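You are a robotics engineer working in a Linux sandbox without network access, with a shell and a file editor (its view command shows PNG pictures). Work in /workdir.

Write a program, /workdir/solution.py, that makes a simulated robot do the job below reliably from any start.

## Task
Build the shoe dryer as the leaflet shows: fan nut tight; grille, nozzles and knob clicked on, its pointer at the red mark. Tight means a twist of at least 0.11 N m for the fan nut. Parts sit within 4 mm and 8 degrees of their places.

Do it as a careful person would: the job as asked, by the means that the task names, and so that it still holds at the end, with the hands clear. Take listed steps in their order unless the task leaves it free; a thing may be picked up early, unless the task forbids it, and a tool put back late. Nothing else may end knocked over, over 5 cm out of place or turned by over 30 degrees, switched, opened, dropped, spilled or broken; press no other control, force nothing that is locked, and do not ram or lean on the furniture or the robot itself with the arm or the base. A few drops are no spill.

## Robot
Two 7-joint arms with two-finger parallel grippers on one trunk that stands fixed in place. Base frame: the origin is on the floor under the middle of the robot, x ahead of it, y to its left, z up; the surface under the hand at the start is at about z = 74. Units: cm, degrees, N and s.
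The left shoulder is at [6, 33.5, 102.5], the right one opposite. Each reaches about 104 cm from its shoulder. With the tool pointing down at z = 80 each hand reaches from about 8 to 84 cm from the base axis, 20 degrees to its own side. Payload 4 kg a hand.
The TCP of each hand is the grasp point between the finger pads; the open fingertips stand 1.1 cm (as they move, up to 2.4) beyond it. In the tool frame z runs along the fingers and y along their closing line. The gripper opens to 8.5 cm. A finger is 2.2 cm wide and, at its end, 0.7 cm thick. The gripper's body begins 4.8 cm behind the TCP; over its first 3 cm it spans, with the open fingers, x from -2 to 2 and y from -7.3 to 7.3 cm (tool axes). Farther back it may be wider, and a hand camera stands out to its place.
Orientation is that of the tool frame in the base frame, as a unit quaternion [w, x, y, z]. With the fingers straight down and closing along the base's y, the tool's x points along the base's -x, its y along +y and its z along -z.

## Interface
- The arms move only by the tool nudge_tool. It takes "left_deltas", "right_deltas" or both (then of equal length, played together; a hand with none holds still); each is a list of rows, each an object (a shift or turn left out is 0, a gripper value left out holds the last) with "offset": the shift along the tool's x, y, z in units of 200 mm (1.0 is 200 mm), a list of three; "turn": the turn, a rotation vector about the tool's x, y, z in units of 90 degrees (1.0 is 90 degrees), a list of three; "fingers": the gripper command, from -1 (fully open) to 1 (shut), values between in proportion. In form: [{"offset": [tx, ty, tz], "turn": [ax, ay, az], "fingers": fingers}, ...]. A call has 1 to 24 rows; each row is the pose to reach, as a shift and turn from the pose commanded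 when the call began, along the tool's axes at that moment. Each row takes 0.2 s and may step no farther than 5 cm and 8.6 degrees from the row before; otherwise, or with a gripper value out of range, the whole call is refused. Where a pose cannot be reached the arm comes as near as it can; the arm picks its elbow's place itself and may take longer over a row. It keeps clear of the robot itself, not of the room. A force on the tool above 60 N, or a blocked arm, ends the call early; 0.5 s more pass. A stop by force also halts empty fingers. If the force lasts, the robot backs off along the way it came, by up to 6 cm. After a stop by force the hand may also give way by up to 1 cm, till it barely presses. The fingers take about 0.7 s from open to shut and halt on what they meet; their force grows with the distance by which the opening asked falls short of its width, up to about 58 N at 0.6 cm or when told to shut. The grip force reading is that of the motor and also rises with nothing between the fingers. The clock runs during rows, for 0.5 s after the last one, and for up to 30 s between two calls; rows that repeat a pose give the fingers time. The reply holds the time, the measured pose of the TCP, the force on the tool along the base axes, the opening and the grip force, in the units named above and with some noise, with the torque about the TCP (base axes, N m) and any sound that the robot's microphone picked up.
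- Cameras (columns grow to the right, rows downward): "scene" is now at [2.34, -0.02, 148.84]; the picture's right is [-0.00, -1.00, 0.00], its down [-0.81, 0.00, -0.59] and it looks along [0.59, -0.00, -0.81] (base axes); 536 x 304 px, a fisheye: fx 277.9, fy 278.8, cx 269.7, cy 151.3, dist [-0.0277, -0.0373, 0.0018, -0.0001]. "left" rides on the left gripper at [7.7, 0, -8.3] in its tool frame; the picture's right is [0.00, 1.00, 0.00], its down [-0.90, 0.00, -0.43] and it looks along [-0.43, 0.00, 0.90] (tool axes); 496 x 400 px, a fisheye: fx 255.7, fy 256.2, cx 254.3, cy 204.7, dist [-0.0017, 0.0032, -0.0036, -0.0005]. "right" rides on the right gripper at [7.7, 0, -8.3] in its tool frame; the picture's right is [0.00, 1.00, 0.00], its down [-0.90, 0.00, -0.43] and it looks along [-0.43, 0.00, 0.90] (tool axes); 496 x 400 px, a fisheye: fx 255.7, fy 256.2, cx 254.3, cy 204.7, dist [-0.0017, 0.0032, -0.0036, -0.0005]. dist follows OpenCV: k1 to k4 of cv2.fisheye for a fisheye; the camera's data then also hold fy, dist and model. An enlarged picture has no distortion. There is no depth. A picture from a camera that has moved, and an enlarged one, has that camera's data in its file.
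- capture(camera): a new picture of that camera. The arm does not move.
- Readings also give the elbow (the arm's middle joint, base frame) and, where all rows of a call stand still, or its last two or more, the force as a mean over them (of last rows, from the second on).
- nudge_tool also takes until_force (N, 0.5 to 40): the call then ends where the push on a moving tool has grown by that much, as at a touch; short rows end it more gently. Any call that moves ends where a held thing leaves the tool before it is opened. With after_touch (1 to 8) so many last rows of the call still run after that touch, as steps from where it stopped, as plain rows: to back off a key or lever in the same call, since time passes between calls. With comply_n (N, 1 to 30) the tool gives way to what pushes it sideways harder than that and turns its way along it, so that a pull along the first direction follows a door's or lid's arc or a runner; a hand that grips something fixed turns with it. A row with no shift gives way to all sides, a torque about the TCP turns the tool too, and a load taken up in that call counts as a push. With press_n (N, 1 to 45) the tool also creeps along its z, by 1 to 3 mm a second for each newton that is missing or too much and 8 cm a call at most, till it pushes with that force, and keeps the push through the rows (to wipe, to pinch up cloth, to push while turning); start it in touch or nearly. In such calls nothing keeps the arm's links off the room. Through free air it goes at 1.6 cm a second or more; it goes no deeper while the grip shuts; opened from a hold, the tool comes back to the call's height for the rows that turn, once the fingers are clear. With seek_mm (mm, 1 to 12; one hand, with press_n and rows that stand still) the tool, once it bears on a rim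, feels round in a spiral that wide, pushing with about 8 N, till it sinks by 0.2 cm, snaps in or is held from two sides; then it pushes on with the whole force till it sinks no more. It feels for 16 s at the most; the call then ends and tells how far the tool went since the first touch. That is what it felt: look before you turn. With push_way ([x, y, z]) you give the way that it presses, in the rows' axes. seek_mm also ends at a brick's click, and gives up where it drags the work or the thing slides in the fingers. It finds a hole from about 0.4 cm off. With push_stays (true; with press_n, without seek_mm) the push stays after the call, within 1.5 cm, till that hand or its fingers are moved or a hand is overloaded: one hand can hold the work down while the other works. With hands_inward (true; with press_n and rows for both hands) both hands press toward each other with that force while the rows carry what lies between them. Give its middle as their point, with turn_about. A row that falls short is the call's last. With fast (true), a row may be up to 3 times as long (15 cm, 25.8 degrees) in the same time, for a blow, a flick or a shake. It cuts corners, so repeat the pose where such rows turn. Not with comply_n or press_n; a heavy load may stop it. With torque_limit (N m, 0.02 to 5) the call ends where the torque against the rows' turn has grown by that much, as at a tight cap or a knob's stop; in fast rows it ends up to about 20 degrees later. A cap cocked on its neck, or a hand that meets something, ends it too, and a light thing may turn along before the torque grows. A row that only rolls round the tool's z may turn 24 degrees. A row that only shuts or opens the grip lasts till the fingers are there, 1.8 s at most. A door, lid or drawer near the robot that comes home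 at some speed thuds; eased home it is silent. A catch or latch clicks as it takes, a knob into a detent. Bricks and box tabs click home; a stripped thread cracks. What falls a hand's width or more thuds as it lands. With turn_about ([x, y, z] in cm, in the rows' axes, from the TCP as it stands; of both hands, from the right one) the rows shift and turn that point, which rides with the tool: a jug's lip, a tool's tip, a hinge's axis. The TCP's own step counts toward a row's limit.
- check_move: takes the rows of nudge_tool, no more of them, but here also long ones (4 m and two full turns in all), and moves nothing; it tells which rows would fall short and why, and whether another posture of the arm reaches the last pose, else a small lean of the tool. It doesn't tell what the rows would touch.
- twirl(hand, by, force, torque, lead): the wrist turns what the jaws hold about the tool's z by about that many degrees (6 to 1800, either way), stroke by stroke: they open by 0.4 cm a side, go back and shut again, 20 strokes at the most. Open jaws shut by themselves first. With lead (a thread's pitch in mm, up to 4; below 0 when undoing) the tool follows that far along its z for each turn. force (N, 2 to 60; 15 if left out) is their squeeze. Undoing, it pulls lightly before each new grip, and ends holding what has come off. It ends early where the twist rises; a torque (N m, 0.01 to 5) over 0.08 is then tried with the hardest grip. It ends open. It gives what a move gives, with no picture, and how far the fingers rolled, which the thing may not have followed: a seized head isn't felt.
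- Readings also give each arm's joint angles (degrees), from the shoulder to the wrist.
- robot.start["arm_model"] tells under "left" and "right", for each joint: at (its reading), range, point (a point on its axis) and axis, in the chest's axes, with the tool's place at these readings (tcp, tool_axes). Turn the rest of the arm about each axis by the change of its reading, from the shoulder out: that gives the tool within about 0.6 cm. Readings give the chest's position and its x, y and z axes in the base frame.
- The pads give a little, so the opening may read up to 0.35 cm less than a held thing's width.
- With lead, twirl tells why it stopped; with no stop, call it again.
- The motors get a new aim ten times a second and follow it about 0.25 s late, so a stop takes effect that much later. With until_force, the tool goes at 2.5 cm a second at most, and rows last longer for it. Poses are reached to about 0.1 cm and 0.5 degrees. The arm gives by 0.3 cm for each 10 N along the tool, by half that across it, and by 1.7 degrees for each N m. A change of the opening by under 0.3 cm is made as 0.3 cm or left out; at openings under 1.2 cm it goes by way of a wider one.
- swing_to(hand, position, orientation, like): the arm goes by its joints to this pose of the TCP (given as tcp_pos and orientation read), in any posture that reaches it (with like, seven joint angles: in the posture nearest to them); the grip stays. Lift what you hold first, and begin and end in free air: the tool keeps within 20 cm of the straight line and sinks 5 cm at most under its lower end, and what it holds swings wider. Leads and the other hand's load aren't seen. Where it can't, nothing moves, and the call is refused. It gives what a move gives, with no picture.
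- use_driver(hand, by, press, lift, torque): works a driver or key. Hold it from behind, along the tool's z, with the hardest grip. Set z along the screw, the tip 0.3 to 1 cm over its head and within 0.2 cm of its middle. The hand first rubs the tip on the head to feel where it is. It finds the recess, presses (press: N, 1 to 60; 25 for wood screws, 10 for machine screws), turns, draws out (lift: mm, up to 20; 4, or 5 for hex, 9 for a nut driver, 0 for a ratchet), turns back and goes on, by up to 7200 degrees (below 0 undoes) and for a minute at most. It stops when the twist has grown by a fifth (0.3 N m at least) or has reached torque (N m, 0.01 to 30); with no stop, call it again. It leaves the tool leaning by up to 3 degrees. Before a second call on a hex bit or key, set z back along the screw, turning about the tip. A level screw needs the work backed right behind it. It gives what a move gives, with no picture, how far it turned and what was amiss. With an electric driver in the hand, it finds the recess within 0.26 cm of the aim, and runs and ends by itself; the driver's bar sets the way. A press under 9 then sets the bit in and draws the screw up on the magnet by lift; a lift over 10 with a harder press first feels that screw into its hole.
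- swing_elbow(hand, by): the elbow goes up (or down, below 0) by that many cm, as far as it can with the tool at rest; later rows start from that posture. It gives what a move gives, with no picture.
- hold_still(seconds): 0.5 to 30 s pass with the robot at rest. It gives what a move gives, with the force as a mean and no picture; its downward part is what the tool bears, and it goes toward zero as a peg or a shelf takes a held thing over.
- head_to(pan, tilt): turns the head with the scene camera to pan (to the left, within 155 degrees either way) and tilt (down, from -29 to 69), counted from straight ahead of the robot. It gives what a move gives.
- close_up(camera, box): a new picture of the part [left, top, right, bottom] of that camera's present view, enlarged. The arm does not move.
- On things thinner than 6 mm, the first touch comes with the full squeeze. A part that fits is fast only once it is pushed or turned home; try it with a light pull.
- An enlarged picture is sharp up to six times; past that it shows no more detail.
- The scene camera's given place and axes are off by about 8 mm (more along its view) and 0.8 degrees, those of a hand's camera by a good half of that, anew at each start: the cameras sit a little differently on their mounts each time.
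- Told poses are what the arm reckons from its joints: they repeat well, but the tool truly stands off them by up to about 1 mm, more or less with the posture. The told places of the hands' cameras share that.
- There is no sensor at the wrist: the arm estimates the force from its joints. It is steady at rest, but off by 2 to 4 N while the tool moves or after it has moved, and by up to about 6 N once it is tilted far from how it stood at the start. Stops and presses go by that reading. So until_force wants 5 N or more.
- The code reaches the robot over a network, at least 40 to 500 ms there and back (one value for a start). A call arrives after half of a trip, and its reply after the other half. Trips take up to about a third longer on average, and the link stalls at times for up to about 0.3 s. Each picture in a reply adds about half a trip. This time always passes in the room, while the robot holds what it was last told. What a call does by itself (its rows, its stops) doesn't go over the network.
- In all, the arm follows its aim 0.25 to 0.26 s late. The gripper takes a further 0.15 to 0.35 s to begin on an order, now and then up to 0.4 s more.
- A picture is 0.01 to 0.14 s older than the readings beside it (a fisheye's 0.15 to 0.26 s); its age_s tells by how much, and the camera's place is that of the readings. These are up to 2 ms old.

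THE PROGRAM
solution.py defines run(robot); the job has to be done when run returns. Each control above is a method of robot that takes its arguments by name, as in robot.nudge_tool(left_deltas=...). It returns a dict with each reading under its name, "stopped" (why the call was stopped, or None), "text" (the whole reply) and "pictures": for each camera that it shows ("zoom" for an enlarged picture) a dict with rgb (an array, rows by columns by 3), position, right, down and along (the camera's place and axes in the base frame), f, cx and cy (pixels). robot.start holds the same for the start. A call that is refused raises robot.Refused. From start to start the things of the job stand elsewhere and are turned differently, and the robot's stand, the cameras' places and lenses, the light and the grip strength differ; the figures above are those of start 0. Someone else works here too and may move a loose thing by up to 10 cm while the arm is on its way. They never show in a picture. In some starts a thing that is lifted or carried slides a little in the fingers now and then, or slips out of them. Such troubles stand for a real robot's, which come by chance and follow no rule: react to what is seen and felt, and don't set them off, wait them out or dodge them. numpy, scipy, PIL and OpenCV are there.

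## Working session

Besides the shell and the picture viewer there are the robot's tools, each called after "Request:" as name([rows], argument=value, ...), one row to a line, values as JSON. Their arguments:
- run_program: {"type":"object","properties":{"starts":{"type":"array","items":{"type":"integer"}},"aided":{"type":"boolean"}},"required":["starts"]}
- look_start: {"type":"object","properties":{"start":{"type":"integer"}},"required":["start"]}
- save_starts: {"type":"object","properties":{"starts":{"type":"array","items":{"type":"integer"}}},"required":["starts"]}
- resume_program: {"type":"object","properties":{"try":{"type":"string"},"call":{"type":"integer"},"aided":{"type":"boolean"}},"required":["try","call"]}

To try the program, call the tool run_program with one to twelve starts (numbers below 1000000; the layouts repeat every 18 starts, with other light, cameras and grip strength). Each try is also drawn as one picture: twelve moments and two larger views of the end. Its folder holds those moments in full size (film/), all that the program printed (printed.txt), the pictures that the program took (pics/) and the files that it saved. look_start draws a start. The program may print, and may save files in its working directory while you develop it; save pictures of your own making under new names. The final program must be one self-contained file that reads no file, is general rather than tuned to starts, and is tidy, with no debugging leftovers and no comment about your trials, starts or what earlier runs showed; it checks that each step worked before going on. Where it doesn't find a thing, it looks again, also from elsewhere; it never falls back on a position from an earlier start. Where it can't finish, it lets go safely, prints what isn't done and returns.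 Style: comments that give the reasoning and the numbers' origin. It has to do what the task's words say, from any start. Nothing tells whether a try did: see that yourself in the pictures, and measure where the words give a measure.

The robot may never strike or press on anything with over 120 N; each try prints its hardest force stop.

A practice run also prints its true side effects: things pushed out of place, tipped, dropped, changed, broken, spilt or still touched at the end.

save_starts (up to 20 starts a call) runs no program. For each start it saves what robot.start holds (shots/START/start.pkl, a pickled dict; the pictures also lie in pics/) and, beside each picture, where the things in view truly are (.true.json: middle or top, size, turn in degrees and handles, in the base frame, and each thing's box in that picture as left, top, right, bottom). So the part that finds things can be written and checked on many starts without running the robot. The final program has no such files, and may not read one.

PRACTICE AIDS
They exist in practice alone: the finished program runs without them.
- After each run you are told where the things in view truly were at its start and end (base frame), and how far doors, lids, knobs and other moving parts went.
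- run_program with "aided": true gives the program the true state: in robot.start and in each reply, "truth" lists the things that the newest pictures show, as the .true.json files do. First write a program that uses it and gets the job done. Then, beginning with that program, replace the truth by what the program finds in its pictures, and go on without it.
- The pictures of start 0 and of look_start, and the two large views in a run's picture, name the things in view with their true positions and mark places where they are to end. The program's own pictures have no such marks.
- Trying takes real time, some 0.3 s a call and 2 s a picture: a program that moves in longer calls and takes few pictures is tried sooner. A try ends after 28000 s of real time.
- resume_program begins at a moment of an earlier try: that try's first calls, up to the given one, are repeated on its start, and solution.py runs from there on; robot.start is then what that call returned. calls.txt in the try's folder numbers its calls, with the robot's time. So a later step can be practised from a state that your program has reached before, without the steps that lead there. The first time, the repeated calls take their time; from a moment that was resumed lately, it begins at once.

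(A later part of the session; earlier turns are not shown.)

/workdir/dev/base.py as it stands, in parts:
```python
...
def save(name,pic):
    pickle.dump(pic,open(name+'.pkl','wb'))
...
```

```bash
cd /workdir; cat dev/src/30_vision.py
```

```text
# ---------------------------------------------------------------------------- vision

def camera_pose(picture):
    axes = np.c_[picture["right"], picture["down"], picture["along"]]
    return Pose(picture["position"], Rotation.from_matrix(axes).as_matrix())


def sample(image, pixels):
    pixels = pixels.astype(np.float32)
    return cv2.remap(image, pixels[..., 0], pixels[..., 1], cv2.INTER_LINEAR)


class View:
    """An enlarged (undistorted) picture, the camera's place and the hand's balls in front of it."""

    def __init__(self, picture, mount, white, balls):
        self.told, self.balls = camera_pose(picture), balls
        self.pose = self.told @ mount
        self.f, self.centre = picture["f"], np.array([picture["cx"], picture["cy"]])
        self.size = np.array(picture["rgb"].shape[1::-1])
        # Logarithms make contrast independent of the light; the 14 keeps the grain of dark areas down.
        red, green, blue = np.log(picture["rgb"].astype(np.float32) + 14).transpose(2, 0, 1)
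        self.tint = cv2.GaussianBlur(np.dstack([red - green, blue - green]), (0, 0), 1.2) - np.float32(white)
        self.light = cv2.GaussianBlur((red + green + blue) / 3, (0, 0), 0.8)
        planes = np.dstack([self.light, 1.2 * self.tint])
        self.slopes = [cv2.Sobel(planes, cv2.CV_32F, *d, scale=1 / 8) for d in ((1, 0), (0, 1))]
        self.blur = self.wide = None  # the edge map last asked for

    def project(self, points, pose=None):
        q = (pose or self.pose).inward(points)
        return self.centre + self.f * q[..., :2] / np.maximum(q[..., 2:], 0.1)

    def normals(self, points, tangents):
        along = unit(self.project(points + 0.01 * tangents) - self.project(points))
        return along[..., ::-1] * [1, -1]

    def pixel_size(self, point):
        return max(self.pose.inward(point)[2], 1) / self.f

    def contains(self, pixels):
        return np.all((pixels > 2) & (pixels < self.size - 3), -1)

    def shows(self, points):
        """Which points are in the picture and not behind the hand."""
        rays, balls = points - self.pose.p, self.balls[:, :3] - self.pose.p
        nearest = unit(rays) @ balls.T
        along = np.clip(nearest, 0, length(rays)[:, None])
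        gaps = dot(balls, balls) - 2 * along * nearest + along ** 2
        return self.contains(self.project(points)) & np.all(gaps > self.balls[:, 3] ** 2, -1)

    @cached_property
    def thin_edges(self):
        """One-pixel edges as cosine and sine of twice their direction, and where the view is free."""
        gx, gy = self.slopes
        doubled = (dot(gx, gx) - dot(gy, gy)) + 2j * dot(gx, gy)
        strength, angle = np.sqrt(np.abs(doubled)), np.angle(doubled)
        pixels = np.dstack(np.meshgrid(*map(np.arange, self.size)))
        across = np.dstack([np.cos(angle / 2), np.sin(angle / 2)])
        crest = (strength > sample(strength, pixels + across)) & (strength >= sample(strength, pixels - across))
        coarse = (pixels[4::8, 4::8] - self.centre) / self.f
        far = self.pose.outward(30 * np.dstack([coarse, np.ones(coarse.shape[:2])]).reshape(-1, 3))
        free = cv2.resize(np.float32(self.shows(far)).reshape(coarse.shape[:2]), tuple(self.size))
        edge = crest * clearness(strength) * free
        return np.dstack([edge * np.cos(angle), edge * np.sin(angle), free]).astype(np.float32)

    def edge_map(self, blur):
        """The thin edges, widened so that a clear one still reads 1."""
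        blur = max(1.0, round(blur * 2) / 2)
        if blur != self.blur:
            self.blur, self.wide = blur, cv2.GaussianBlur(self.thin_edges, (0, 0), blur)
            self.wide[..., :2] /= np.maximum(length(self.wide[..., :2]), 0.4 / blur)[..., None]
        return self.wide

    def crests(self, pixels, normals, reach):
        """For each offset along each normal: where the nearest edge lies, and how clear it is."""
        offsets = np.arange(-reach, reach + 1)
        lines = pixels[:, None] + normals[:, None] * offsets[:, None]
        gx, gy = (sample(s, lines) for s in self.slopes)
        nx, ny = normals.T[..., None, None]
        across, along = length(gx * nx + gy * ny), length(gx * ny - gy * nx)
        before, after = np.roll(across, 1, 1), np.roll(across, -1, 1)
        clear = clearness(across - along) * (across > before) * (across >= after) * (np.abs(offsets) < reach)
        exact = offsets + 0.5 * (after - before) / np.maximum(2 * across - before - after, 1e-6) * (clear > 0)
        index = np.arange(len(offsets))
        below = np.maximum.accumulate(np.where(clear > 0.2, index, -999), 1)
        above = np.minimum.accumulate(np.where(clear > 0.2, index, 999)[:, ::-1], 1)[:, ::-1]
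        nearest = np.clip(np.where(index - below <= above - index, below, above), 0, 2 * reach)
        return np.take_along_axis(exact, nearest, 1), np.take_along_axis(clear, nearest, 1)


def clearness(slope):
    """0 for grain (under 1 % a pixel), toward 1 for an edge."""
    slope = np.maximum(slope, 0) ** 2
    return slope / (slope + 0.02 ** 2)


def visible_edges(shape, pose, view, others):
    spacing = max(4 * view.pixel_size(pose.p + pose.R @ shape.middle), shape.size / 120)
    points, tangents = shape.edges(pose.inward(view.pose.p), spacing)
    world = pose.outward(points)
    seen = view.shows(world)
    for other in others:
        if other.may_hide(world, view.pose.p):
            seen &= ~other.shape.hides(other.pose.inward(world), other.pose.inward(view.pose.p))
    return points[seen], view.normals(world[seen], tangents[seen] @ pose.R.T), len(points)


@dataclass
class Fit:
    pose: Pose
    score: float = 0.0  # the share of the visible edges that was found
    shown: float = 0.0  # the share of the edges that was in view
    count: int = 0  # of edge points in view
    matches: tuple = ()  # for each view: model points, normals, where along those the edges lay

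    @property
    def support(self):
        """Edges found beyond chance, which gives about 0.3: this ranks rival readings of one thing."""
        return (self.score - 0.3) * self.count


def shifts(x, y=None, z=0.0, tilt=0.0, yaw=0.0):
    """Ways in which a guessed pose may be off: rows of a shift and a turn."""
    sizes = np.array([x, x if y is None else y, z, tilt, tilt, yaw])
    return np.diag(sizes)[sizes > 0]


def fit(shape, pose, views, freedom, others=(), pivot=None):
    """Moves the shape, within its freedom, until its edges lie on those of the pictures."""
    pivot = shape.middle if pivot is None else pivot
    start, about = pose, pose.outward(pivot[None])[0]

    def moved(x):
        motion = x @ freedom
        R = turn(motion[3:])
        return Pose(about + motion[:3] + R @ (start.p - about), R @ start.R)

    x, random = np.zeros(len(freedom)), np.random.default_rng(0)
    for spread, tries in ((1.0, 600), (0.25, 60), (0.0, 1)):
        pose, seen, total = moved(x), [], 0
        for view in views:
            points, normals, count = visible_edges(shape, pose, view, others)
            total += count
            if len(points):
                pixels = view.project(pose.outward(points))
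                slopes = np.array([dot(view.project(moved(x + step).outward(points)) - pixels, normals) / 0.02
                                   for step in 0.02 * np.eye(len(x))]).T
                seen.append((view, points, normals, pixels, slopes))
        if sum(len(s[1]) for s in seen) < 12:
            return Fit(pose)
        slopes = np.concatenate([s[4] for s in seen])
        reach = int(np.clip(1.2 * spread * length(slopes).max(), 0, 60)) + 5
        places, clear = (np.concatenate(t) for t in zip(*(s[0].crests(s[3], s[2], reach) for s in seen)))
        # The models hold to about 0.3 mm, the edges to about a pixel.
        blur = np.concatenate([np.full(len(s[1]), np.hypot(0.9, 0.03 / s[0].pixel_size(about))) for s in seen])
        rows = np.arange(len(slopes))

        def compare(steps, width):
            offsets = steps @ slopes.T
            k = np.clip(np.rint(offsets) + reach, 0, 2 * reach).astype(int)
            misses = places[rows, k] - offsets
            return misses, clear[rows, k] * np.exp(-0.5 * (misses / (width * blur)) ** 2)

        def merit(steps, width):
            return compare(steps, width)[1].mean(1) - 0.01 * dot(x + steps, x + steps)

        steps = spread * random.uniform(-1, 1, (tries, len(x))) * np.linspace(0, 1, tries)[:, None] ** 0.5
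        steps = steps[np.argsort(-merit(steps, 2))[:16]]
        for width in (3, 2, 2, 1.5, 1, 1, 1)[0 if spread else 3:]:
            misses, weights = compare(steps, width)
            weighted = (weights / blur ** 2)[:, None] * slopes.T / 8  # neighbouring points err alike
            steps = steps + np.linalg.solve(weighted @ slopes + np.eye(len(x)),
                                            weighted @ misses[..., None] - (x + steps)[..., None])[..., 0]
        step = steps[np.argmax(merit(steps, 1))]
        x = x + step
    misses, weights = (a[0] for a in compare(step[None], 1))
    cuts = np.cumsum([len(s[1]) for s in seen])[:-1]
    matches = [(view, points[good], normals[good], (dot(pixels, normals) + offsets)[good])
               for (view, points, normals, pixels, _), offsets, good
               in zip(seen, np.split(slopes @ step + misses, cuts), np.split(weights > 0.2, cuts))]
    return Fit(moved(x), weights.mean(), len(slopes) / total, len(slopes), matches)


def read_mark(kind, pose, views):
    """Turns a part's pose so that its mark lies where the pictures have it; also gives the contrast."""
    poses = pose @ kind.mark.turns
    contrast, weight = np.zeros(len(poses)), 1e-6
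    for view in views:
        seen = ~kind.shape.hides(kind.mark.bright, pose.inward(view.pose.p))
        if seen.any() and view.shows(pose.outward(kind.mark.bright[seen])).mean() > 0.7:
            bright, dark = (sample(view.light, view.project(poses.outward(points[seen]))).mean(1)
                            for points in (kind.mark.bright, kind.mark.dark))
            contrast += (bright - dark) / view.pixel_size(pose.p)
            weight += 1 / view.pixel_size(pose.p)
    return poses[np.argmax(contrast)], contrast.max() / weight


def fit_either_way(pose, views, freedom):
    """Fits the dryer both ways round: only the slot tells one end from the other."""
    return max((fit(DRYER, pose @ Pose(R=spin(angle)), views, freedom) for angle in (0, 180)), key=lambda f: f.score)


def calibrate(views, dryer):
    """From views of the dryer: how the hand camera sits on its mount, the dryer's place, and how many views agree."""

    def unpack(x):
        return Pose(x[:3], turn(x[3:6])), Pose(dryer.p + x[6:9], spin(x[9]) @ dryer.R)

    def misses(x):
        mount, place = unpack(x)
        pixels = [dot(view.project(place.outward(points), view.told @ mount), normals) - found
                  for f in fits for view, points, normals, found in f.matches]
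        return np.concatenate(pixels + [5 * x[:6]])

    # Each view is fitted by itself, within 5.5 cm: four times what the head's camera is off by as a rule.
    # From the joint solution the fits are then repeated more tightly.
    places = np.concatenate([grid(dryer.p + z * UP, 5.5, 0.5) for z in np.arange(-2.8, 3, 0.7)])
    poses = [search(DRYER, [view], places, spin(np.arange(-4, 5, 2)) @ dryer.R, 0.5)[0].pose for view in views]
    x = np.zeros(10)
    for size in (0.5, 0.3, 0.1):
        every = [fit(DRYER, pose, [view], shifts(size, z=size, tilt=2 * size, yaw=2 * size)) for pose, view in zip(poses, views)]
        fits = [f for f in every if f.shown > 0.2 and f.score > 0.45]
        x = least_squares(misses, x, loss="cauchy").x
        mount, place = unpack(x)
        poses = [place] * len(views)
        for view in views:
            view.pose = view.told @ mount
    return mount, place, len(fits)


def grid(middle, half, step):
    x, y = (np.arange(-h, h + step / 2, step) for h in np.broadcast_to(half, 2))
    return middle + np.dstack(np.broadcast_arrays(x[:, None], y, 0)).reshape(-1, 3)


@cache
def template(shape, direction):
    """Some of the edges that the shape shows toward a direction (whole numbers, own axes)."""
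    points, tangents = shape.edges(shape.middle + 40 * unit(np.array(direction, float)), shape.size / 30)
    chosen = np.linspace(0, len(points) - 1, int(40 + 2.5 * shape.size)).astype(int)
    return points[chosen], tangents[chosen]


def likeness(view, tint, pixels):
    """How well the picture has a part's tint at these pixels, 0 to 1."""
    if tint is None:
        return np.ones(pixels.shape[:-1])
    seen, tint = sample(view.tint, pixels), np.array(tint)
    if not tint.any():
        return np.exp(-0.5 * (length(seen) / 0.16) ** 2)
    # Shade and gloss change the depth of a tint, hardly its direction.
    depth = seen @ tint / (tint @ tint)
    return np.clip((depth - 0.25) / 0.25, 0, 1) * np.exp(-(1 - unit(seen) @ unit(tint)) / 0.03)


def search(shape, views, places, turns, step, tint=None, count=1, resting=False):
    """Tries the shape at every place in every turn; returns the best, a little apart."""
    best, best_turn = np.zeros(len(places)), np.zeros(len(places), int)
    lifts = [-(shape.hull @ R[2]).min() * UP * resting - (R @ shape.middle) * [1, 1, 0] for R in turns]
    for k, (R, lift) in enumerate(zip(turns, lifts)):
        total, cover = np.zeros(len(places)), np.full(len(places), 0.5)
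        for view in views:
            middles = places + lift + R @ shape.middle
            spots = view.pose.inward(middles).astype(np.float32)
            inside = np.flatnonzero(view.contains(view.project(middles)))
            if not len(inside):
                continue
            edges = view.edge_map(0.55 * step * view.f / np.median(spots[inside, 2]))
            directions = np.rint(3.5 * unit(view.pose.p - middles[inside]) @ R).astype(int)
            groups = directions @ [1, 16, 256]
            for group in np.unique(groups):
                members = inside[groups == group][:32000]
                points, tangents = template(shape, tuple(directions[np.argmax(groups == group)]))
                arms = (points - shape.middle) @ R.T
                nx, ny = view.normals(middles[members].mean(0) + arms, tangents @ R.T).T

                def pixels(offsets):
                    q = spots[members, None] + (offsets @ view.pose.R).astype(np.float32)
                    return np.float32(view.centre) + np.float32(view.f) * q[..., :2] / q[..., 2:]

                found = sample(edges, pixels(arms))
                colour = likeness(view, tint, pixels(0.75 * arms[::4])).mean(1)
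                total[members] += colour * (found[..., 0] @ (nx * nx - ny * ny) + found[..., 1] @ (2 * nx * ny)) / len(nx)
                cover[members] += found[..., 2].mean(1)
        best_turn[total / cover > best] = k
        best = np.maximum(best, total / cover)
    found = []
    for _ in range(count):
        k = np.argmax(best)
        found.append(Fit(Pose(places[k] + lifts[best_turn[k]], turns[best_turn[k]]), best[k]))
        best[length((places - places[k])[:, :2]) < 1.5] = -1
    return found
```

```bash
cd /workdir; cat dev/src/20_things.py; cat dev/t_knob.py; cat dev/hooks.py; cat dev/mk.sh
```

```text
# ---------------------------------------------------------------------------- the kit
# All sizes were measured in calibrated close-ups.  A part's origin is the middle of its foot.

def oblong(x, y, z, half_x, half_y):
    corners = [(x + a * half_x, y + b * half_y, z) for a, b in ((1, 1), (-1, 1), (-1, -1), (1, -1))]
    return list(zip(corners, corners[1:] + corners[:1]))


@dataclass(frozen=True)
class Grip:
    """A way to hold a part; the yaws are those of the tool about the part's axis."""
    height: float  # of the pads on the part
    beyond: float  # how far the fingertips go past that
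    width: float
    yaws: tuple = tuple(range(0, 360, 15))
    tilts: tuple = (0, 10, 19, 28)  # a tilted tool reaches farther
    roll: float = 0  # about the tool's own axis
    aside: float = 0  # how far the pads' middle is off the part's

    def slanted(self, *tilts):
        return replace(self, tilts=tilts + tuple(-tilt for tilt in tilts))

    @property
    def opening(self):
        return min(self.width + 1.4, 8.5)

    def tools(self, tilt):
        """Poses of the tool in the part's frame, tilted about the closing line."""
        R = spin(np.array(self.yaws)) @ lean(tilt) @ spin(self.roll) @ DOWN_AXES
        # Tilted, one corner of each pad dips; under 30 degrees the grip moves up to make room for it.
        height = self.height + 0.015 * abs(tilt) * (abs(tilt) < 30)
        beyond = self.beyond + max(0.5 - abs(abs(tilt) - 90) / 90, 0)  # square to the part, no corner reaches past its middle
        return Pose(height * UP + R @ (self.aside, 0, beyond - tip_reach(self.width)), R)


@dataclass(frozen=True, eq=False)
class Mark:
    """Paint that tells apart those turns of a part that leave its outline the same."""
    turns: Pose
    bright: np.ndarray
    dark: np.ndarray


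@dataclass(frozen=True, eq=False)
class Kind:
    name: str
    shape: Shape
    tint: tuple  # log(red / green) and log(blue / green), less those of the white plate
    grips: tuple  # from above
    waists: tuple = ()  # from the side, to right a part that has fallen over
    mark: Mark = None
    straddle: float = 0  # the opening at which the fingertips press on its top


def pipe_kind(name, h):
    outline = [(0, 0), (1.6, 0), (1.6, h - 1.9), (2, h - 1.9), (2, h - 1.5), (1.6, h - 1.5), (1.6, h), (0, h)]
    return Kind(name, Shape([Round(outline, painted=[(1.33, 0), (1.33, h)])]), (0, 0), (Grip(h - 0.6, 0.6, 3.2),),
                tuple(Grip(z, 0.7, 3.2) for z in (h - 4.5, h / 2 + 1)), straddle=1.8)


def nozzle_kind(name, tint):
    outline = [(0, 0), (2.07, 0), (2.07, 1.7), (2.3, 2.3), (2.55, 3), (2.56, 4), (2.3, 4.9), (1.8, 5.55), (1.05, 6.04), (0, 6.2)]
    return Kind(name, Shape([Round(outline, painted=[(1.65, 0)])]), tint, (Grip(3.5, 1.3, 5.1),), (Grip(3.5, 0.9, 5.1),))


def patch(xs, ys, zs):
    return np.array(list(product(xs, ys, zs)), float)


FAN = Kind("fan wheel", Shape([Round([(0.46, 0), (3.78, 0), (3.78, 2.17), (3.38, 2.17), (3.38, 0.3), (1.1, 0.3),
                                      (1.1, 2.8), (0.46, 2.8)])]),
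           (-0.77, 0.05), (Grip(2.25, 0.5, 2.2),), (Grip(1.4, 0.3, 7.55),), straddle=1.3)
# The nut takes the thread only from its countersunk face.
NUT = Kind("fan nut", Shape([Round([(0, 0), (1.12, 0), (1.12, 1.3), (0, 1.3)], painted=[(0.55, 0), (0.46, 1.3)])]),
           (0.15, -0.7), (Grip(0.8, 0.5, 2.3, tilts=(0,)),), (Grip(0.9, 0.1, 2.3),))
FILTER = Kind("filter", Shape([Round([(0, 0), (4.3, 0), (4.3, 0.67), (0.75, 0.67), (0.75, 2.05), (0, 2.05)],
                                     painted=[(3.98, 0.67)])]),
              (0.11, -0.66), (Grip(1.55, 0.5, 1.6),))
GRILLE = Kind("grille", Shape([Round([(5.02, 0), (5.42, 0), (5.42, 2), (1.1, 2), (1.1, 3.62), (0, 3.62), (0, 1.7), (5.02, 1.7)],
                                     painted=[(r, 2) for r in (5.03, 4.54, 4.23, 3.7, 3.4, 2.85, 2.53)])]),
              (0, 0), (Grip(2.95, 0.6, 2.2),))
# The knob's white pointer lies along its x.
KNOB = Kind("knob", Shape([Round([(0, 0), (1.5, 0), (1.5, 1.83), (1.35, 2.03), (0, 2.03)], painted=[(0.33, 0)])],
                          lines=oblong(0.7, 0, 2.04, 0.65, 0.16)),
            (0, 0), (Grip(1.2, 0.6, 3.0),), (Grip(1.45, 0.55, 3.0),),
            Mark(Pose(R=spin(np.arange(0, 360, 3))), patch((0.3, 0.6, 0.9, 1.2), (-0.08, 0.08), [2.04]),
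                 patch((0.3, 0.6, 0.9, 1.1), (-0.45, 0.45), [2.04])))
# The cartridge is square; its lettering runs along the top of both broad faces.
CARTRIDGE = Kind("cartridge", Shape([Block((0, 0, 2.5), (2.2, 5, 5), rounding=0.3)]),
                 (0.24, 0.54), (Grip(4.2, 0.8, 5, (0, 180)), Grip(4.2, 0.8, 2.2, (90, 270))),
                 (Grip(2.8, 0.3, 5, (0, 180)), Grip(2.8, 0.3, 2.2, (90, 270))),
                 Mark(Pose(2.5 * UP, turn(np.outer((0, 90, 180, 270), (1, 0, 0)))) @ Pose(-2.5 * UP),
                      *(patch((-1.11, 1.11), np.linspace(-1, 1, 9), zs) for zs in ((3.8, 4.1), (0.9, 1.2)))))
STRAINER = Kind("strainer", Shape([Round([(0, 0), (1.44, 0), (1.58, 0.15), (1.58, 1.5), (1.35, 1.5), (1.35, 0.2), (0, 0.2)],
                                         painted=[(1.35, 0)], faint=[(1.35, 0.2)])]),
                (0, 0), (Grip(1.05, 0.5, 3.2),), (Grip(1.35, 0.55, 3.2),))
PIPES = LONG_PIPE, SHORT_PIPE = pipe_kind("long pipe", 14), pipe_kind("short pipe", 9)
BLUE_NOZZLE, ORANGE_NOZZLE = nozzle_kind("blue nozzle", (-0.43, 0.56)), nozzle_kind("orange nozzle", (0.57, -0.7))

# The dryer's origin is the middle of the fan well, level with the plate's edge; x runs from dial to slot.
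SOCKETS = [(8.5, -10.8), (8.5, 10.8), (-8.5, -10.8), (-8.5, 10.8)]
SOCKET_WALL = [(1.66, -1), (2.24, -1), (2.24, 1.45), (1.85, 1.45), (1.66, 1.32)]
SOCKET = Shape([Round(SOCKET_WALL)])
DRYER = Shape(
    [Block((0, 0, -2.8), (24.95, 28.95, 5.6), corner=3),
     Round([(4.08, -1), (5.6, -1), (5.6, 0.9), (4.94, 1.25), (4.94, 2.24), (4.6, 2.24),
            (4.38, 2.08), (4.38, 0.55), (4.08, 0.55)])]
    + [Round(SOCKET_WALL, at=s) for s in SOCKETS],
    holes=[Round([(0, -3.9), (4.08, -3.9), (4.08, 6), (0, 6)]), Block((9.7, 0, 0), (2.6, 5.3, 4.9))]
    + [Round([(0, -2.65), (1.66, -2.65), (1.66, 3), (0, 3)], at=s) for s in SOCKETS],
    lines=oblong(9.7, 0, 0, 1.3, 2.6))
LEAFLET = Shape([Block((0, 0, 15), (0.1, 42.2, 30.1))])
BUMP = Shape([Block((0, 0, 0), (1, 1, 1), rounding=0.5)])  # whatever a fingertip has met
ZONE = Shape([Block((0, 0, 0), (20, 20, 1))])  # within which most parts come to rest that fall over its middle
BOARD, TABLE = -5.5, -6.4  # heights from the plate
LOW, HIGH = BOARD + 5, BOARD + 14  # heights to travel over: that of most parts, and that of the long pipes
BOARD_TINT = (-0.21, -0.12)


@dataclass(frozen=True, eq=False)
class Step:
    """One part and its place; heights are those of the part's foot, from the plate."""
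    kind: Kind
    at: tuple
    seat: float
    rim: float  # where the part first meets what takes it
    push: float = 14  # through the grip, in which parts slide from 35 N on, and the knob tips from 27 N on
    clicks: bool = False

    @property
    def pose(self):
        return Pose((*self.at, self.seat))

    @property
    def depth(self):
        return self.rim - self.seat

    @property
    def fall(self):
        """The fingers can't follow a strainer into its socket: it is let go under the rim."""
        return self.depth - 0.45 if self.kind is STRAINER else 0


# The leaflet's order.  The red mark lies along x from the knob.  A pipe stands on its strainer;
# the long ones, with the blue nozzles, go on the slot's side.
STEPS = [Step(FAN, (0, 0), -3.6, 0.2), Step(NUT, (0, 0), -0.75, 0.2, push=0), Step(FILTER, (0, 0), 0.65, 2.35),
         Step(GRILLE, (0, 0), 1.38, 2.35, push=28, clicks=True), Step(KNOB, (-9.8, 0), 0.1, 1.15, push=20, clicks=True),
         Step(CARTRIDGE, (9.7, 0), -2.55, 0.1, push=28),
         *(Step(STRAINER, s, -2.55, 1.6, push=0) for s in SOCKETS),
         *(Step(LONG_PIPE if s[0] > 0 else SHORT_PIPE, s, -1, 1.6) for s in SOCKETS),
         *(Step(BLUE_NOZZLE, s, 11.5, 13, push=28, clicks=True) for s in SOCKETS[:2]),
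         *(Step(ORANGE_NOZZLE, s, 6.5, 8, push=28, clicks=True) for s in SOCKETS[2:])]


@dataclass(eq=False)
class Thing:
    """A shape where it stands in the room."""
    shape: Shape
    pose: Pose
    kind: Kind = None

    @property
    def middle(self):
        return self.pose.outward(self.shape.middle[None])[0]

    @property
    def hull(self):
        return self.pose.outward(self.shape.hull)

    def distance(self, points):
        """Exact nearby, too small farther off."""
        d = length(points - self.middle) - self.shape.size / 2
        d[d < 8] = self.shape.distance(self.pose.inward(points[d < 8]))
        return d

    def overlaps(self, other):
        points = np.concatenate([self.hull, (self.hull + self.middle) / 2])
        concentric = length(self.middle - other.middle) < min(self.shape.size, other.shape.size, 6) / 3  # as thin walls may be
        return concentric or other.distance(points).min() < -0.45

    def may_hide(self, points, eye):
        rays, spans = unit(eye - points), self.middle - points
        misses = length(spans - rays * np.maximum(dot(spans, rays), 0)[:, None])
        return np.any(misses < self.shape.size / 2)
import sys,glob,json
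sys.path.insert(0,'/workdir')
from solution import *
from PIL import Image
def load(f):
    d=json.load(open(f.replace('.png','.json')))
    d={k:(np.array(v) if isinstance(v,list) else v) for k,v in d.items()}
    d['rgb']=np.array(Image.open(f).convert('RGB')); return d
CAM=Pose([7.7,0,-8.3],Rotation.from_matrix(np.c_[[0,1,0],[-0.9,0,-0.43],[-0.43,0,0.9]]).as_matrix())
if __name__=='__main__':
  R='/workdir/runs/030_start2016/pics/'
  for n in ('183','190','205','216'):
    p=load(R+n+'_zoom.png'); t=camera_pose(p)@CAM.inverse()
    print(n,np.round(t.p,2),'tool y heading',round(float(heading(t.R[:,1])),1),'tilt',round(float(180-t.tilt),1))
  p=load(R+'190_zoom.png'); t=camera_pose(p)@CAM.inverse(); b=hand_balls(3.0)[:-4]
  v=View(p,Pose(),(0,0),np.c_[t.outward(b[:,:3]),b[:,3]])
  g=KNOB.grips[0]
  for tilt in (0,10):
    grasps=g.tools(tilt); poses=t@grasps.inverse(); k=np.argmin(np.abs(wrap(heading(poses.R[:,:,0]))))
    pose=poses[k]; print('tilt',tilt,'start yaw',heading(pose.R[:,0]),pose.tilt)
    freedom=shifts(0.2,0.12,0.7)@np.kron(np.eye(2),t.R.T); freedom=np.r_[freedom,[np.r_[0,0,0,6*t.R[:,1]]],shifts(0,yaw=4)]
    for d in (-2,0,2):
        f=fit(KNOB.shape,pose@Pose(R=spin(d)),[v],freedom,pivot=g.height*UP)
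        m,c=read_mark(KNOB,f.pose,[v])
        print('  fit',round(f.score,2),'yaw',round(float(heading(f.pose.R[:,0])),1),'tilt',round(float(f.pose.tilt),1),np.round(f.pose.p-pose.p,2),'mark',round(float(heading(m.R[:,0])),1),round(float(c),2))


# ======== development hooks (never in the final file)
import pickle,sys,traceback,time as _time
_CAP=2200
_log=open('log.txt','w');_S={'truth':[],'clock':0,'rec':[],'n':0,'npic':0}
_NM={'fan wheel':'fan wheel','fan nut':'fan nut','filter':'dust filter','grille':'fan grille','knob':'timer knob','cartridge':'scent cartridge','strainer':'lint strainer','short pipe':'short air pipe','long pipe':'long air pipe','blue nozzle':'blue shoe nozzle','orange nozzle':'orange shoe nozzle'}
def L(*a): print(f"[{_S['n']} {_S['clock']:.0f}s]",*a,file=_log,flush=True)
def _r(v,k=2): return np.round(v,k).tolist()
def _true(kind,pose):
    m=pose.outward(kind.shape.middle[None])[0]
    c=[t for t in _S['truth'] if t['name']==_NM[kind.name]]
    if not c: return ''
    t=min(c,key=lambda t:length(m-t['centre']))
    return f"err{_r(m-t['centre'])} truetilt {t['tilt']}"+(f" dyaw {wrap(heading(pose.R[:,0])-t['yaw']-90):.0f}" if kind.mark else '')
class _Rec:
    def __init__(s,robot): s.r=robot;s.start=robot.start;s.Refused=robot.Refused
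    def __getattr__(s,name):
        def f(**k):
            try: rep=getattr(s.r,name)(**k)
            except s.r.Refused as e:
                _S['rec'].append((name,k,str(e)));L('REFUSED',name,e);raise
            _S['n']+=1;_S['clock']=rep.get('clock',_S['clock'])
            if _S['clock']>_CAP: raise RuntimeError('time cap')
            if rep.get('truth'): _S['truth']=rep['truth']
            q=dict(rep);q['pictures']={c:{x:y for x,y in p.items() if x!='rgb'} for c,p in (rep.get('pictures') or {}).items()}
            _S['rec'].append((name,k,q))
            extra=[l for l in rep['text'].split('\n') if l.startswith(('heard','stopped','seek','felt','fingers rolled','press'))]
            if rep['stopped'] or extra:
                side=k.get('hand') or ('left' if 'left_deltas' in k else 'right')
                L('   ',name,{x:y for x,y in k.items() if 'deltas' not in x and x!='push_way'},'z',rep[side+'_tcp_pos'][2],'F',rep[side+'_contact_force'],' / '.join(x[:110] for x in extra) or rep['stopped'])
            return rep
        return f
_KS={s.kind.shape:s.kind for s in STEPS}
_fit=fit
def fit(shape,pose,views,freedom,others=(),pivot=None):
    f=_fit(shape,pose,views,freedom,others,pivot);who=sys._getframe(1).f_code.co_name
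    if who in('confirm','see_load','aim','refined') or who=='identify' and len(views)<5:
        k=_KS.get(shape)
        L('  fit',who.replace('confirm','pick'),k.name if k else 'dryer',f'score {f.score:.2f} shown {f.shown:.2f} n {f.count} moved',_r(f.pose.p-pose.p),_r(turn_vector(f.pose.R@pose.R.T),1),_true(k,f.pose) if k else _r(f.pose.p))
    return f
def _wrap(cls,name,before=None,after=None):
    g=getattr(cls,name)
    def f(*a,**k):
        if before: before(*a,**k)
        try: r=g(*a,**k)
        except Trouble as e:
            if name in('advance','begin','survey','try_place','set_down'): L('TROUBLE',type(e).__name__,e,[x.name for x in traceback.extract_tb(e.__traceback__) if x.name!='f'])
            raise
        if after: after(r,*a,**k)
        return r
    setattr(cls,name,f)
_wrap(Job,'survey');_wrap(Job,'begin')
_wrap(Job,'advance',lambda j,s:L('== step',STEPS.index(s),s.kind.name))
_wrap(Job,'pick',lambda j,p:L(' plan',p.arm.side,f'tilt {180-p.grasp.tilt:.0f} merit {p.merit:.1f} from',_r(p.part.pose.p,1),f'ptilt {p.part.pose.tilt:.0f} to',_r(p.goal.p,1)),lambda r,j,p:L('  gripped',p.arm.width))
_wrap(Job,'insert',None,lambda r,j,a,s,t:L(f'  inserted gap {a.pose.p[2]-t.p[2]:.2f} xy',_r((a.pose.p-t.p)[:2]),'home',r))
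_wrap(Arm,'lean_on',None,lambda r,a,fo,fl:L(f'  leaned gap {a.pose.p[2]-fl-.6:.2f} click',r,'lastF',_S['rec'][-2][2][a.side+'_contact_force']))
_wrap(Job,'inspect',None,lambda r,j,p,s:L('  inspect',f'proud {r.middle[2]-j.bench.level(s.seat)-r.shape.middle[2]:.2f}' if r else None))
_wrap(Job,'press',None,lambda r,j,a,s,hard:L(f'  pressed proud {r:.2f}'))
_wrap(Arm,'swing',lambda a,g:L(' swing',a.side,a.read('joint angles')))
_wrap(Job,'try_place',lambda j,s:L(' try_place'))
_wrap(Job,'set_down',lambda j,p,g:L(' set_down at',_r(g.p,1),f'tilt {g.tilt:.0f}'))
_wrap(Job,'examine',lambda j,p:L(' examine',p.kind.name,_r(p.middle,1),f'tilt {p.pose.tilt:.0f}'),lambda r,j,p:L(' examined',_r(Thing(p.shape,r.pose).middle,1),f'score {r.score:.2f} tilt {r.pose.tilt:.0f}',_true(p.kind,r.pose)))
_wrap(Job,'follow_up',None,lambda r,j,*a:_sv(j.bench))
_sv=(lambda b:L('survey: missing',[k.name for k in b.missing()],'dryer',_r(b.dryer.pose.p),_r(heading(b.dryer.pose.R[:,0])),'odd',[(p.kind.name,_r(p.middle,1),round(float(p.pose.tilt)),_true(p.kind,p.pose)) for p in b.loose if p.pose.tilt>1 or abs(p.pose.p[2]-b.level(BOARD))>.4]))
_run=run
def run(robot):
    t=_time.time()
    try: _run(_Rec(robot))
    except Exception:
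        L(traceback.format_exc());print(traceback.format_exc()[-400:])
    L('end real',round(_time.time()-t))
    st=dict(robot.start);st['pictures']={c:{x:y for x,y in p.items() if x!='rgb'} for c,p in st['pictures'].items()}
    pickle.dump((st,_S['rec']),open('rec.pkl','wb'))
_wrap(Job,'poke',lambda j,a,s:L('  poke'))
#!/bin/bash
# mk.sh [extra dev files...]: builds solution.py
cd /workdir; cat dev/src/*.py "$@" > solution.py; python3 -m pyflakes solution.py 2>/dev/null | head; python3 -c "import ast;ast.parse(open('solution.py').read())"; wc -l solution.py
```

```bash
cd /workdir; cat dev/src/40_arm.py; wc -l runs/036_start2028/calls.txt; grep -n hold_still runs/036_start2028/calls.txt | head -20; ls runs/036_start2028/pics | sed -n '1,4p;940,950p'
```

```text
# ---------------------------------------------------------------------------- arm

class Trouble(Exception):
    """A step did not work; the work goes on from a fresh look."""


def heard_click(reply):
    return "snap" in reply["text"] or "click" in reply["text"]


def tip_reach(opening):
    """How far the fingertips stand beyond the TCP: they swing on 5.7 cm links, 1.1 to 2.4 cm."""
    return np.sqrt(5.7 ** 2 - (opening / 2 - 0.5) ** 2) - 3.27


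def hand_balls(opening):
    """Balls (x, y, z, radius in the tool frame) that fill the hand; the camera's come last."""
    tip, pad = tip_reach(opening), opening / 2
    finger = [(x, pad + r, tip - back, r) for back, r in ((0.4, 0.42), (1.2, 0.45), (2.2, 0.6), (3.2, 0.65))
              for x in (r - 1.1, 1.1 - r)]
    finger += [(0, pad + 1.2, tip - 4.4, 1.3), (0, pad + 2.1, tip - 5.2, 1.1),
               (0, pad / 2 + 3.3, -5.2, 1.5), (0, 5.4, -7.5, 1.9), (0, pad / 2 + 1, -5.8, 2)]
    body = [(0, 0, -8.6, 3.8), (0, 0, -12, 3.9)] + [(0, 0, z, 4.8) for z in (-17, -22, -27, -32)]
    cameras = [(5.3, y, -16.5, 3) for y in (-2.3, 2.3)] + [(5, 0, -11, 2), (8.3, 0, -9.8, 2.9)]
    return np.array(finger + [(x, -y, z, r) for x, y, z, r in finger] + body + cameras)


class Arm:
    """One arm: its readings, a model of what it can reach, its moves and its camera."""

    # Link lengths from the arm model: upper arm, forearm, wrist centre to TCP.
    UPPER, FORE, HAND = 42.1, 31.4, 30.95

    def __init__(self, robot, side, readings):
        self.robot, self.side, self.readings = robot, side, readings
        self.sign = 1 if side == "left" else -1
        self.shoulder = np.array([6, 33.5 * self.sign, 102.5])
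        self.park = Pose((41, 52 * self.sign, 105), spin(200 * self.sign) @ DOWN_AXES)  # out of the other's way
        self.load = None  # the held part, in the tool frame
        self.lens = readings["pictures"][side]
        self.camera = self.pose.inverse() @ camera_pose(self.lens)  # in the tool frame, as told
        self.mount, self.white = Pose(), (0, 0)  # the camera's error of place and of colour

    def call(self, control, **arguments):
        try:
            reply = getattr(self.robot, control)(**arguments)
        except self.robot.Refused as refusal:
            raise Trouble(f"{control} was refused: {refusal}") from refusal
        self.readings.update(reply)
        return reply

    def read(self, name):
        return self.readings[f"{self.side}_{name}"]

    @property
    def pose(self):
        w, x, y, z = self.read("orientation")
        return Pose(self.read("tcp_pos"), Rotation.from_quat([x, y, z, w]).as_matrix())

    @property
    def width(self):
        return self.read("grip_width")

    @property
    def twisted(self):
        """Near the shoulder the upper arm may wind itself up, away from the posture of the reach model."""
        return abs(self.read("joint angles")[2]) > 60

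    @property
    def held(self):
        """The held part where it is in the room."""
        return replace(self.load, pose=self.pose @ self.load.pose)

    def posture(self, pose):
        """Shoulder-to-wrist distance and the seven joint angles, with the elbow at its highest."""
        span = pose.p - self.HAND * pose.axis - self.shoulder
        reach, out = length(span), unit(span)
        level = unit(np.cross(UP, out))
        along = np.clip((self.UPPER ** 2 - self.FORE ** 2 + reach ** 2) / (2 * reach), 0, self.UPPER)
        elbow = out * along[..., None] + np.cross(out, level) * np.sqrt(self.UPPER ** 2 - along ** 2)[..., None]
        fore = unit(span - elbow)
        hinge = np.cross(fore, pose.axis)
        hinge = unit(hinge + level * 2 * np.maximum(0.45 - length(hinge), 0)[..., None])  # a straight wrist need not twist

        def angle(a, b, about):
            return np.degrees(np.arctan2(dot(np.cross(a, b), about), dot(a, b)))

        joints = [-self.sign * heading(span), angle(UP, elbow, level), 0 * reach, angle(elbow, fore, level),
                  self.sign * angle(level, hinge, fore), angle(fore, pose.axis, hinge),
                  wrap(180 + self.sign * angle(hinge, pose.R[..., 1], pose.axis))]
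        return reach, np.stack(joints, -1)

    def slack(self, pose):
        """Room left to the arm's limits, roughly in cm; below 0 the pose is not to be used."""
        reach, joints = self.posture(pose)
        twist, bend, roll = np.abs(np.moveaxis(joints[..., 4:], -1, 0))
        wrist = pose.p - self.HAND * pose.axis
        trunk = np.hypot(wrist[..., 0], np.maximum(self.sign * wrist[..., 1], 0))  # with the other shoulder
        # Stretched, the arm spans 73.5; folded, 24.3.  Joint 6 ends at 117, joint 7 at 175.
        return np.min([71.5 - reach, reach - 27, trunk - 22, (112 - bend) / 3, 1 + bend / 8,
                       (140 - twist) / 3, (160 - roll) / 3], axis=0)

    def way(self, start, goal):
        """Close-set poses from start to goal, turning the way round that keeps joint 7 in range.

        Seen from above the wrist goes straight, so the way stays in reach if its ends are.
        """
        yaws = heading(start.R[:, 1]), heading(goal.R[:, 1])
        first, last = spin(-yaws[0]) @ start.R, spin(-yaws[1]) @ goal.R
        t = np.linspace(0, 1, 41)

        def poses(sweep):
            R = spin(yaws[0] + t * sweep) @ turn(np.outer(t, turn_vector(last @ first.T))) @ first
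            swing = R[..., 2] - start.axis - np.outer(t, goal.axis - start.axis)
            return Pose(start.p + np.outer(t, goal.p - start.p) + self.HAND * swing * [1, 1, 0], R)

        def last_roll(sweep):
            return abs(np.unwrap(self.posture(poses(sweep))[1][:, 6], period=360)[-1])

        sweep = wrap(yaws[1] - yaws[0])
        return poses(min((sweep, sweep - 360, sweep + 360), key=last_roll))

    def nudge(self, rows, **options):
        reply = self.call("nudge_tool", **{f"{self.side}_deltas": rows}, **options)
        if self.load and "left the tool" in reply["text"]:
            self.load = None
            raise Trouble("a part slipped out of the fingers")
        return reply

    def follow(self, way, step, rest=2, **options):
        """Plays a way that begins at the tool in even rows; rest rows let the arm catch up."""
        turns = Rotation.from_matrix(way.R.copy())
        angles = np.degrees((turns[1:] * turns[:-1].inv()).magnitude())
        # A row may turn by 8.6 degrees.
        marks = np.r_[0, np.cumsum(np.maximum(length(np.diff(way.p, axis=0)) / step, angles / 8) + 1e-6)]
        times = np.r_[np.linspace(0, marks[-1], int(marks[-1]) + 2), [marks[-1]] * rest]
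        way = Pose(np.transpose([np.interp(times, marks, p) for p in way.p.T]), Slerp(marks, turns)(times).as_matrix())
        for k in range(0, len(way) - 1, 21):  # 21 rows stay under a half turn
            rows = way[k].inverse() @ way[k + 1:k + 22]
            reply = self.nudge([{"offset": list(p / 20), "turn": list(v / 90)}
                                for p, v in zip(rows.p, turn_vector(rows.R))], **options)
            if reply["stopped"]:
                break
        return reply

    def move(self, goal, step=2.0, **options):
        return self.follow(Pose.join([self.pose[None], goal[None]]), step, **options)

    def feel(self, goal, force=9):
        """Creeps toward the goal until it touches something; the force reading is off by up to 4 N."""
        return self.move(goal, step=0.4, rest=1, until_force=force)

    def lean_on(self, force, floor):
        """Pushes down, 3 mm (about 4 N) at a time, until a click, the force or the floor; then eases off."""
        up, commanded = self.pose.R[2] / 20, self.pose.p[2]
        while True:
            reply = self.nudge([{"offset": list(-0.3 * up)}] * 2)
            commanded -= 0.3
            if reply["stopped"]:
                return heard_click(reply)
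            # Stretched out, the arm gives up to 0.9 cm for each 10 N, so 4.5 cm are enough for any push.
            if heard_click(reply) or self.read("contact_force")[2] > force or self.pose.p[2] < floor or commanded < floor - 4.5:
                self.nudge([{"offset": list((self.pose.p[2] - commanded + 0.1) * up)}] * 2)
                return heard_click(reply)

    def screw(self, by, torque, calls=1, floor=-np.inf):
        """Runs the held nut down its 1.25 mm thread, and tells whether the twist rose to the torque."""
        start, sunk = self.pose, 0
        for _ in range(calls):
            if sunk:  # the tool lags behind the nut, and would in the end lose it
                self.move(Pose(start.p, self.pose.R).at_height(max(start.p[2] - sunk, floor)))
            reply = self.call("twirl", hand=self.side, by=by, force=30, torque=torque, lead=1.25)
            tight = "rose to the torque" in reply["text"]
            if tight or self.width < 1:
                break
            sunk += 0.125 * reply.get("fingers rolled", 0) / 360
        roll = self.read("joint angles")[6]
        if abs(roll) > 120:  # the strokes can leave the wrist at the end of its range; the fingers are open
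            self.follow(self.pose @ Pose(R=spin(np.linspace(0, -self.sign * roll, 5))), 1)
        return tight

    def swing(self, goal):
        """Goes by the joints into the posture that the reach model assumes."""
        x, y, z, w = Rotation.from_matrix(goal.R).as_quat()
        return self.call("swing_to", hand=self.side, position=list(goal.p), orientation=[w, x, y, z],
                         like=list(self.posture(goal)[1]))

    def grip(self, opening):
        return self.call("nudge_tool", **{f"{self.side}_deltas": [{"fingers": 1 - opening / 4.25}] * 2})

    def vantage(self, target, distance, roll=0, tip=0, toward=0):
        """A tool pose whose camera sees the target past the fingers; far out, the tool leans to reach."""
        R = (spin(heading(target - self.shoulder)) @ lean(-np.arange(0, 45, 3)) @ spin(toward) @ lean(-tip)
             @ spin(self.sign * (180 - roll) - toward) @ DOWN_AXES)
        poses = Pose(target - R @ (self.camera.p + distance * np.array([-0.14, 0, 0.99])), R)
        return poses[np.argmin(np.maximum(self.posture(poses)[0], 70))]

    def view(self, points=None):
        """An enlarged picture round these points, or of all that the fingers leave free."""
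        middle, half = np.array([254, 160]), 155
        if points is not None:
            q = (self.pose @ self.camera).inward(points)
            # The lens is within 1 % of an ideal fisheye.
            pixels = self.lens["f"] * unit(q[:, :2]) * np.arctan2(length(q[:, :2]), q[:, 2])[:, None]
            half = np.clip(np.ptp(pixels, axis=0).max() / 2 + 15, 45, half)
            middle = (pixels.min(0) + pixels.max(0)) / 2 + [self.lens["cx"], self.lens["cy"]]
        middle = np.clip(middle, half, np.array(self.lens["rgb"].shape[1::-1]) - half)
        box = [int(edge) for edge in (*(middle - half), *(middle + half))]
        picture = self.call("close_up", camera=self.side, box=box)["pictures"]["zoom"]
        balls = hand_balls(self.width)[:-4]
        return View(picture, self.mount, self.white, np.c_[self.pose.outward(balls[:, :3]), balls[:, 3]])
1237 runs/036_start2028/calls.txt
54:54 133.9 s hold_still
176:176 532.0 s hold_still
309:309 893.1 s hold_still
413:413 1189.2 s hold_still
538:538 1533.9 s hold_still
662:662 1875.8 s hold_still
781:781 2214.1 s hold_still
898:898 2557.0 s hold_still
1002:1002 2851.6 s hold_still
1115:1115 3170.8 s hold_still
1235:1235 3494.4 s hold_still
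000_left.json
000_left.png
000_right.json
000_right.png
989_zoom.png
991_zoom.json
991_zoom.png
993_zoom.json
993_zoom.png
995_zoom.json
995_zoom.png
998_zoom.json
998_zoom.png
```

```bash
cd /workdir; sed -n '165,310p' runs/036_start2028/calls.txt | awk '{printf "%s %s %s | ", $1,$2,$4} END {print ""}' | sed 's/nudge_tool/n/g; s/close_up/C/g'; ls runs/036_start2028/pics | grep png | sort -n | awk -F_ '$1>=170 && $1<=420 {printf "%s ", $1}'; cat runs/036_start2028/pics/991_zoom.json
```

```text
165 508.6 n | 166 510.7 n | 167 510.9 C | 168 513.1 n | 169 516.8 n | 170 516.9 C | 171 518.0 n | 172 522.2 n | 173 523.7 n | 174 524.9 n | 175 528.3 n | 176 532.0 hold_still | 177 533.6 n | 178 536.7 n | 179 539.6 n | 180 539.7 C | 181 542.1 n | 182 542.3 C | 183 544.5 n | 184 544.6 C | 185 547.1 n | 186 547.2 C | 187 548.4 n | 188 551.4 n | 189 554.1 n | 190 554.2 C | 191 556.6 n | 192 556.8 C | 193 559.0 n | 194 559.2 C | 195 561.5 n | 196 561.7 C | 197 568.4 n | 198 568.5 C | 199 570.2 n | 200 571.7 n | 201 574.2 n | 202 576.2 n | 203 576.4 C | 204 579.4 n | 205 579.6 C | 206 582.1 n | 207 582.3 C | 208 585.1 n | 209 585.2 C | 210 590.5 n | 211 593.0 n | 212 593.2 C | 213 598.0 n | 214 598.1 C | 215 601.2 n | 216 601.3 C | 217 605.4 n | 218 605.5 C | 219 608.3 n | 220 608.5 C | 221 611.3 n | 222 611.4 C | 223 615.5 n | 224 615.6 C | 225 618.4 n | 226 618.6 C | 227 621.4 n | 228 621.5 C | 229 627.2 n | 230 629.8 n | 231 630.0 C | 232 633.6 n | 233 633.7 C | 234 638.7 n | 235 640.2 n | 236 640.3 C | 237 645.7 n | 238 648.2 n | 239 648.4 C | 240 652.0 n | 241 652.1 C | 242 657.1 n | 243 659.6 n | 244 659.8 C | 245 666.1 n | 246 666.2 C | 247 671.1 n | 248 671.2 C | 249 676.2 n | 250 677.9 n | 251 678.1 C | 252 692.2 n | 253 692.4 C | 254 697.1 n | 255 697.3 C | 256 702.3 n | 257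 704.2 n | 258 709.0 n | 259 709.2 C | 260 721.5 n | 261 725.1 n | 262 725.3 C | 263 727.7 n | 264 727.9 C | 265 732.5 n | 266 732.7 C | 267 741.2 n | 268 741.3 C | 269 744.9 n | 270 745.1 C | 271 750.1 n | 272 751.5 n | 273 751.7 C | 274 771.9 n | 275 776.6 n | 276 779.5 n | 277 779.6 C | 278 782.6 n | 279 784.7 n | 280 784.9 C | 281 788.0 n | 282 788.2 C | 283 791.6 n | 284 791.7 C | 285 792.9 n | 286 796.6 n | 287 800.3 swing_to | 288 802.9 n | 289 803.1 C | 290 806.5 n | 291 806.6 C | 292 809.8 n | 293 809.9 C | 294 813.3 n | 295 813.5 C | 296 831.0 n | 297 831.1 C | 298 835.9 n | 299 836.1 C | 300 838.7 n | 301 838.8 C | 302 847.5 n | 303 847.6 C | 304 851.2 n | 305 851.4 C | 306 857.1 n | 307 859.3 n | 308 859.4 C | 309 893.1 hold_still | 310 894.2 n | 
176 180 186 198 201 212 214 216 218 222 225 227 229 231 236 238 240 242 246 248 250 252 254 256 258 260 262 266 268 271 274 276 279 282 284 287 289 291 296 299 301 303 306 308 311 315 319 321 323 328 330 332 334 337 339 341 343 345 348 354 356 358 360 364 366 368 370 372 377 380 382 384 387 389 391 393 395 397 400 402 406 409 411 414 417 419 {"position": [55.61, -31.84, 107.78], "right": [-0.4545, -0.8506, -0.2644], "down": [-0.7424, 0.1977, 0.6402], "along": [-0.4922, 0.4873, -0.7214], "f": 255.1, "cx": 299.6, "cy": 352.6, "age_s": 0.22}
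```

```bash
cd /workdir; cat dev/t_cal3.py; cat > dev/mont.py <<'E'
import sys,glob,os
from PIL import Image, ImageDraw
run,a,b=sys.argv[1],int(sys.argv[2]),int(sys.argv[3]); n=int(sys.argv[4]) if len(sys.argv)>4 else 8; s=int(sys.argv[5]) if len(sys.argv)>5 else 200
fs=sorted((int(os.path.basename(f).split('_')[0]),f) for f in glob.glob(run+'/pics/*_zoom.png'))
fs=[x for x in fs if a<=x[0]<=b]
M=Image.new('RGB',(s*n,s*((len(fs)+n-1)//n)))
for i,(k,f) in enumerate(fs):
    im=Image.open(f).convert('RGB').resize((s,s),Image.LANCZOS); ImageDraw.Draw(im).text((3,3),str(k),fill='yellow'); M.paste(im,(s*(i%n),s*(i//n)))
M.save('/tmp/m.png'); print(len(fs))
E
python3 dev/mont.py runs/036_start2028 170 330 10 160
```

```text
import sys,glob,json,time
sys.path.insert(0,'/workdir')
from solution import *
from PIL import Image
def load(f):
    d=json.load(open(f.replace('.png','.json')))
    d={k:(np.array(v) if isinstance(v,list) else v) for k,v in d.items()}
    d['rgb']=np.array(Image.open(f).convert('RGB')); return d
CAM=Pose([7.7,0,-8.3],Rotation.from_matrix(np.c_[[0,1,0],[-0.9,0,-0.43],[-0.43,0,0.9]]).as_matrix())
rng=np.random.default_rng(2)
for run in sys.argv[1:]:
    ps=[load(f) for f in [f for f in sorted(glob.glob(run+'/pics/*.png')) if 'zoom' in f][:13]]
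    head=[p for p in ps if p['position'][2]>145 and abs(p['position'][1])<5 and p['position'][0]<10]
    hand=ps[len(head):][:9]
    close,wide=(View(p,Pose(),(0,0),np.empty((0,4))) for p in head[:2])
    places=np.concatenate([grid(np.array([55,0,74-TABLE+z]),(20,28),0.8) for z in (-2,0,2)])
    found=search(DRYER,[close],places,spin(np.arange(0,180,4)),0.8)[0]
    for _ in range(3): found=fit_either_way(found.pose,[close],shifts(0.6,z=0.6,tilt=1,yaw=3))
    table=found.pose.p[2]+TABLE
    cards=[search(LEAFLET,[wide],grid(np.array([80,0,z]),(25,60),1),spin(np.arange(-20,21,3))@lean(31),1,resting=True)[0] for z in (74,table)]
    print(run[-4:],'card',[(round(float(c.score),2),np.round(c.pose.p[:2]-found.pose.p[:2],0).tolist()) for c in cards],end=' ')
    for k in range(2):
        views=[]
        for p in hand:
            tool=camera_pose(p)@CAM.inverse(); b=hand_balls(0)[:-4]
            views.append(View(p,Pose(),(0,0),np.c_[tool.outward(b[:,:3]),b[:,3]]))
        a=rng.uniform(0,360)
        d=Pose(found.pose.p+k*4*spin(a)[0],spin(heading(found.pose.R[:,0])+180*k)).raised(74-table); t=time.time()
        mount,pose,n=calibrate(views[4:]+views[:4],d)
        sc=[fit(DRYER,pose@Pose(R=spin(a)),views[4:],shifts(0.01)).score for a in (0,180)]
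        print('|',n,np.round(pose.p,2),np.round(sc,3),f'{time.time()-t:.0f}s',end=' ')
    print(flush=True)
51
```

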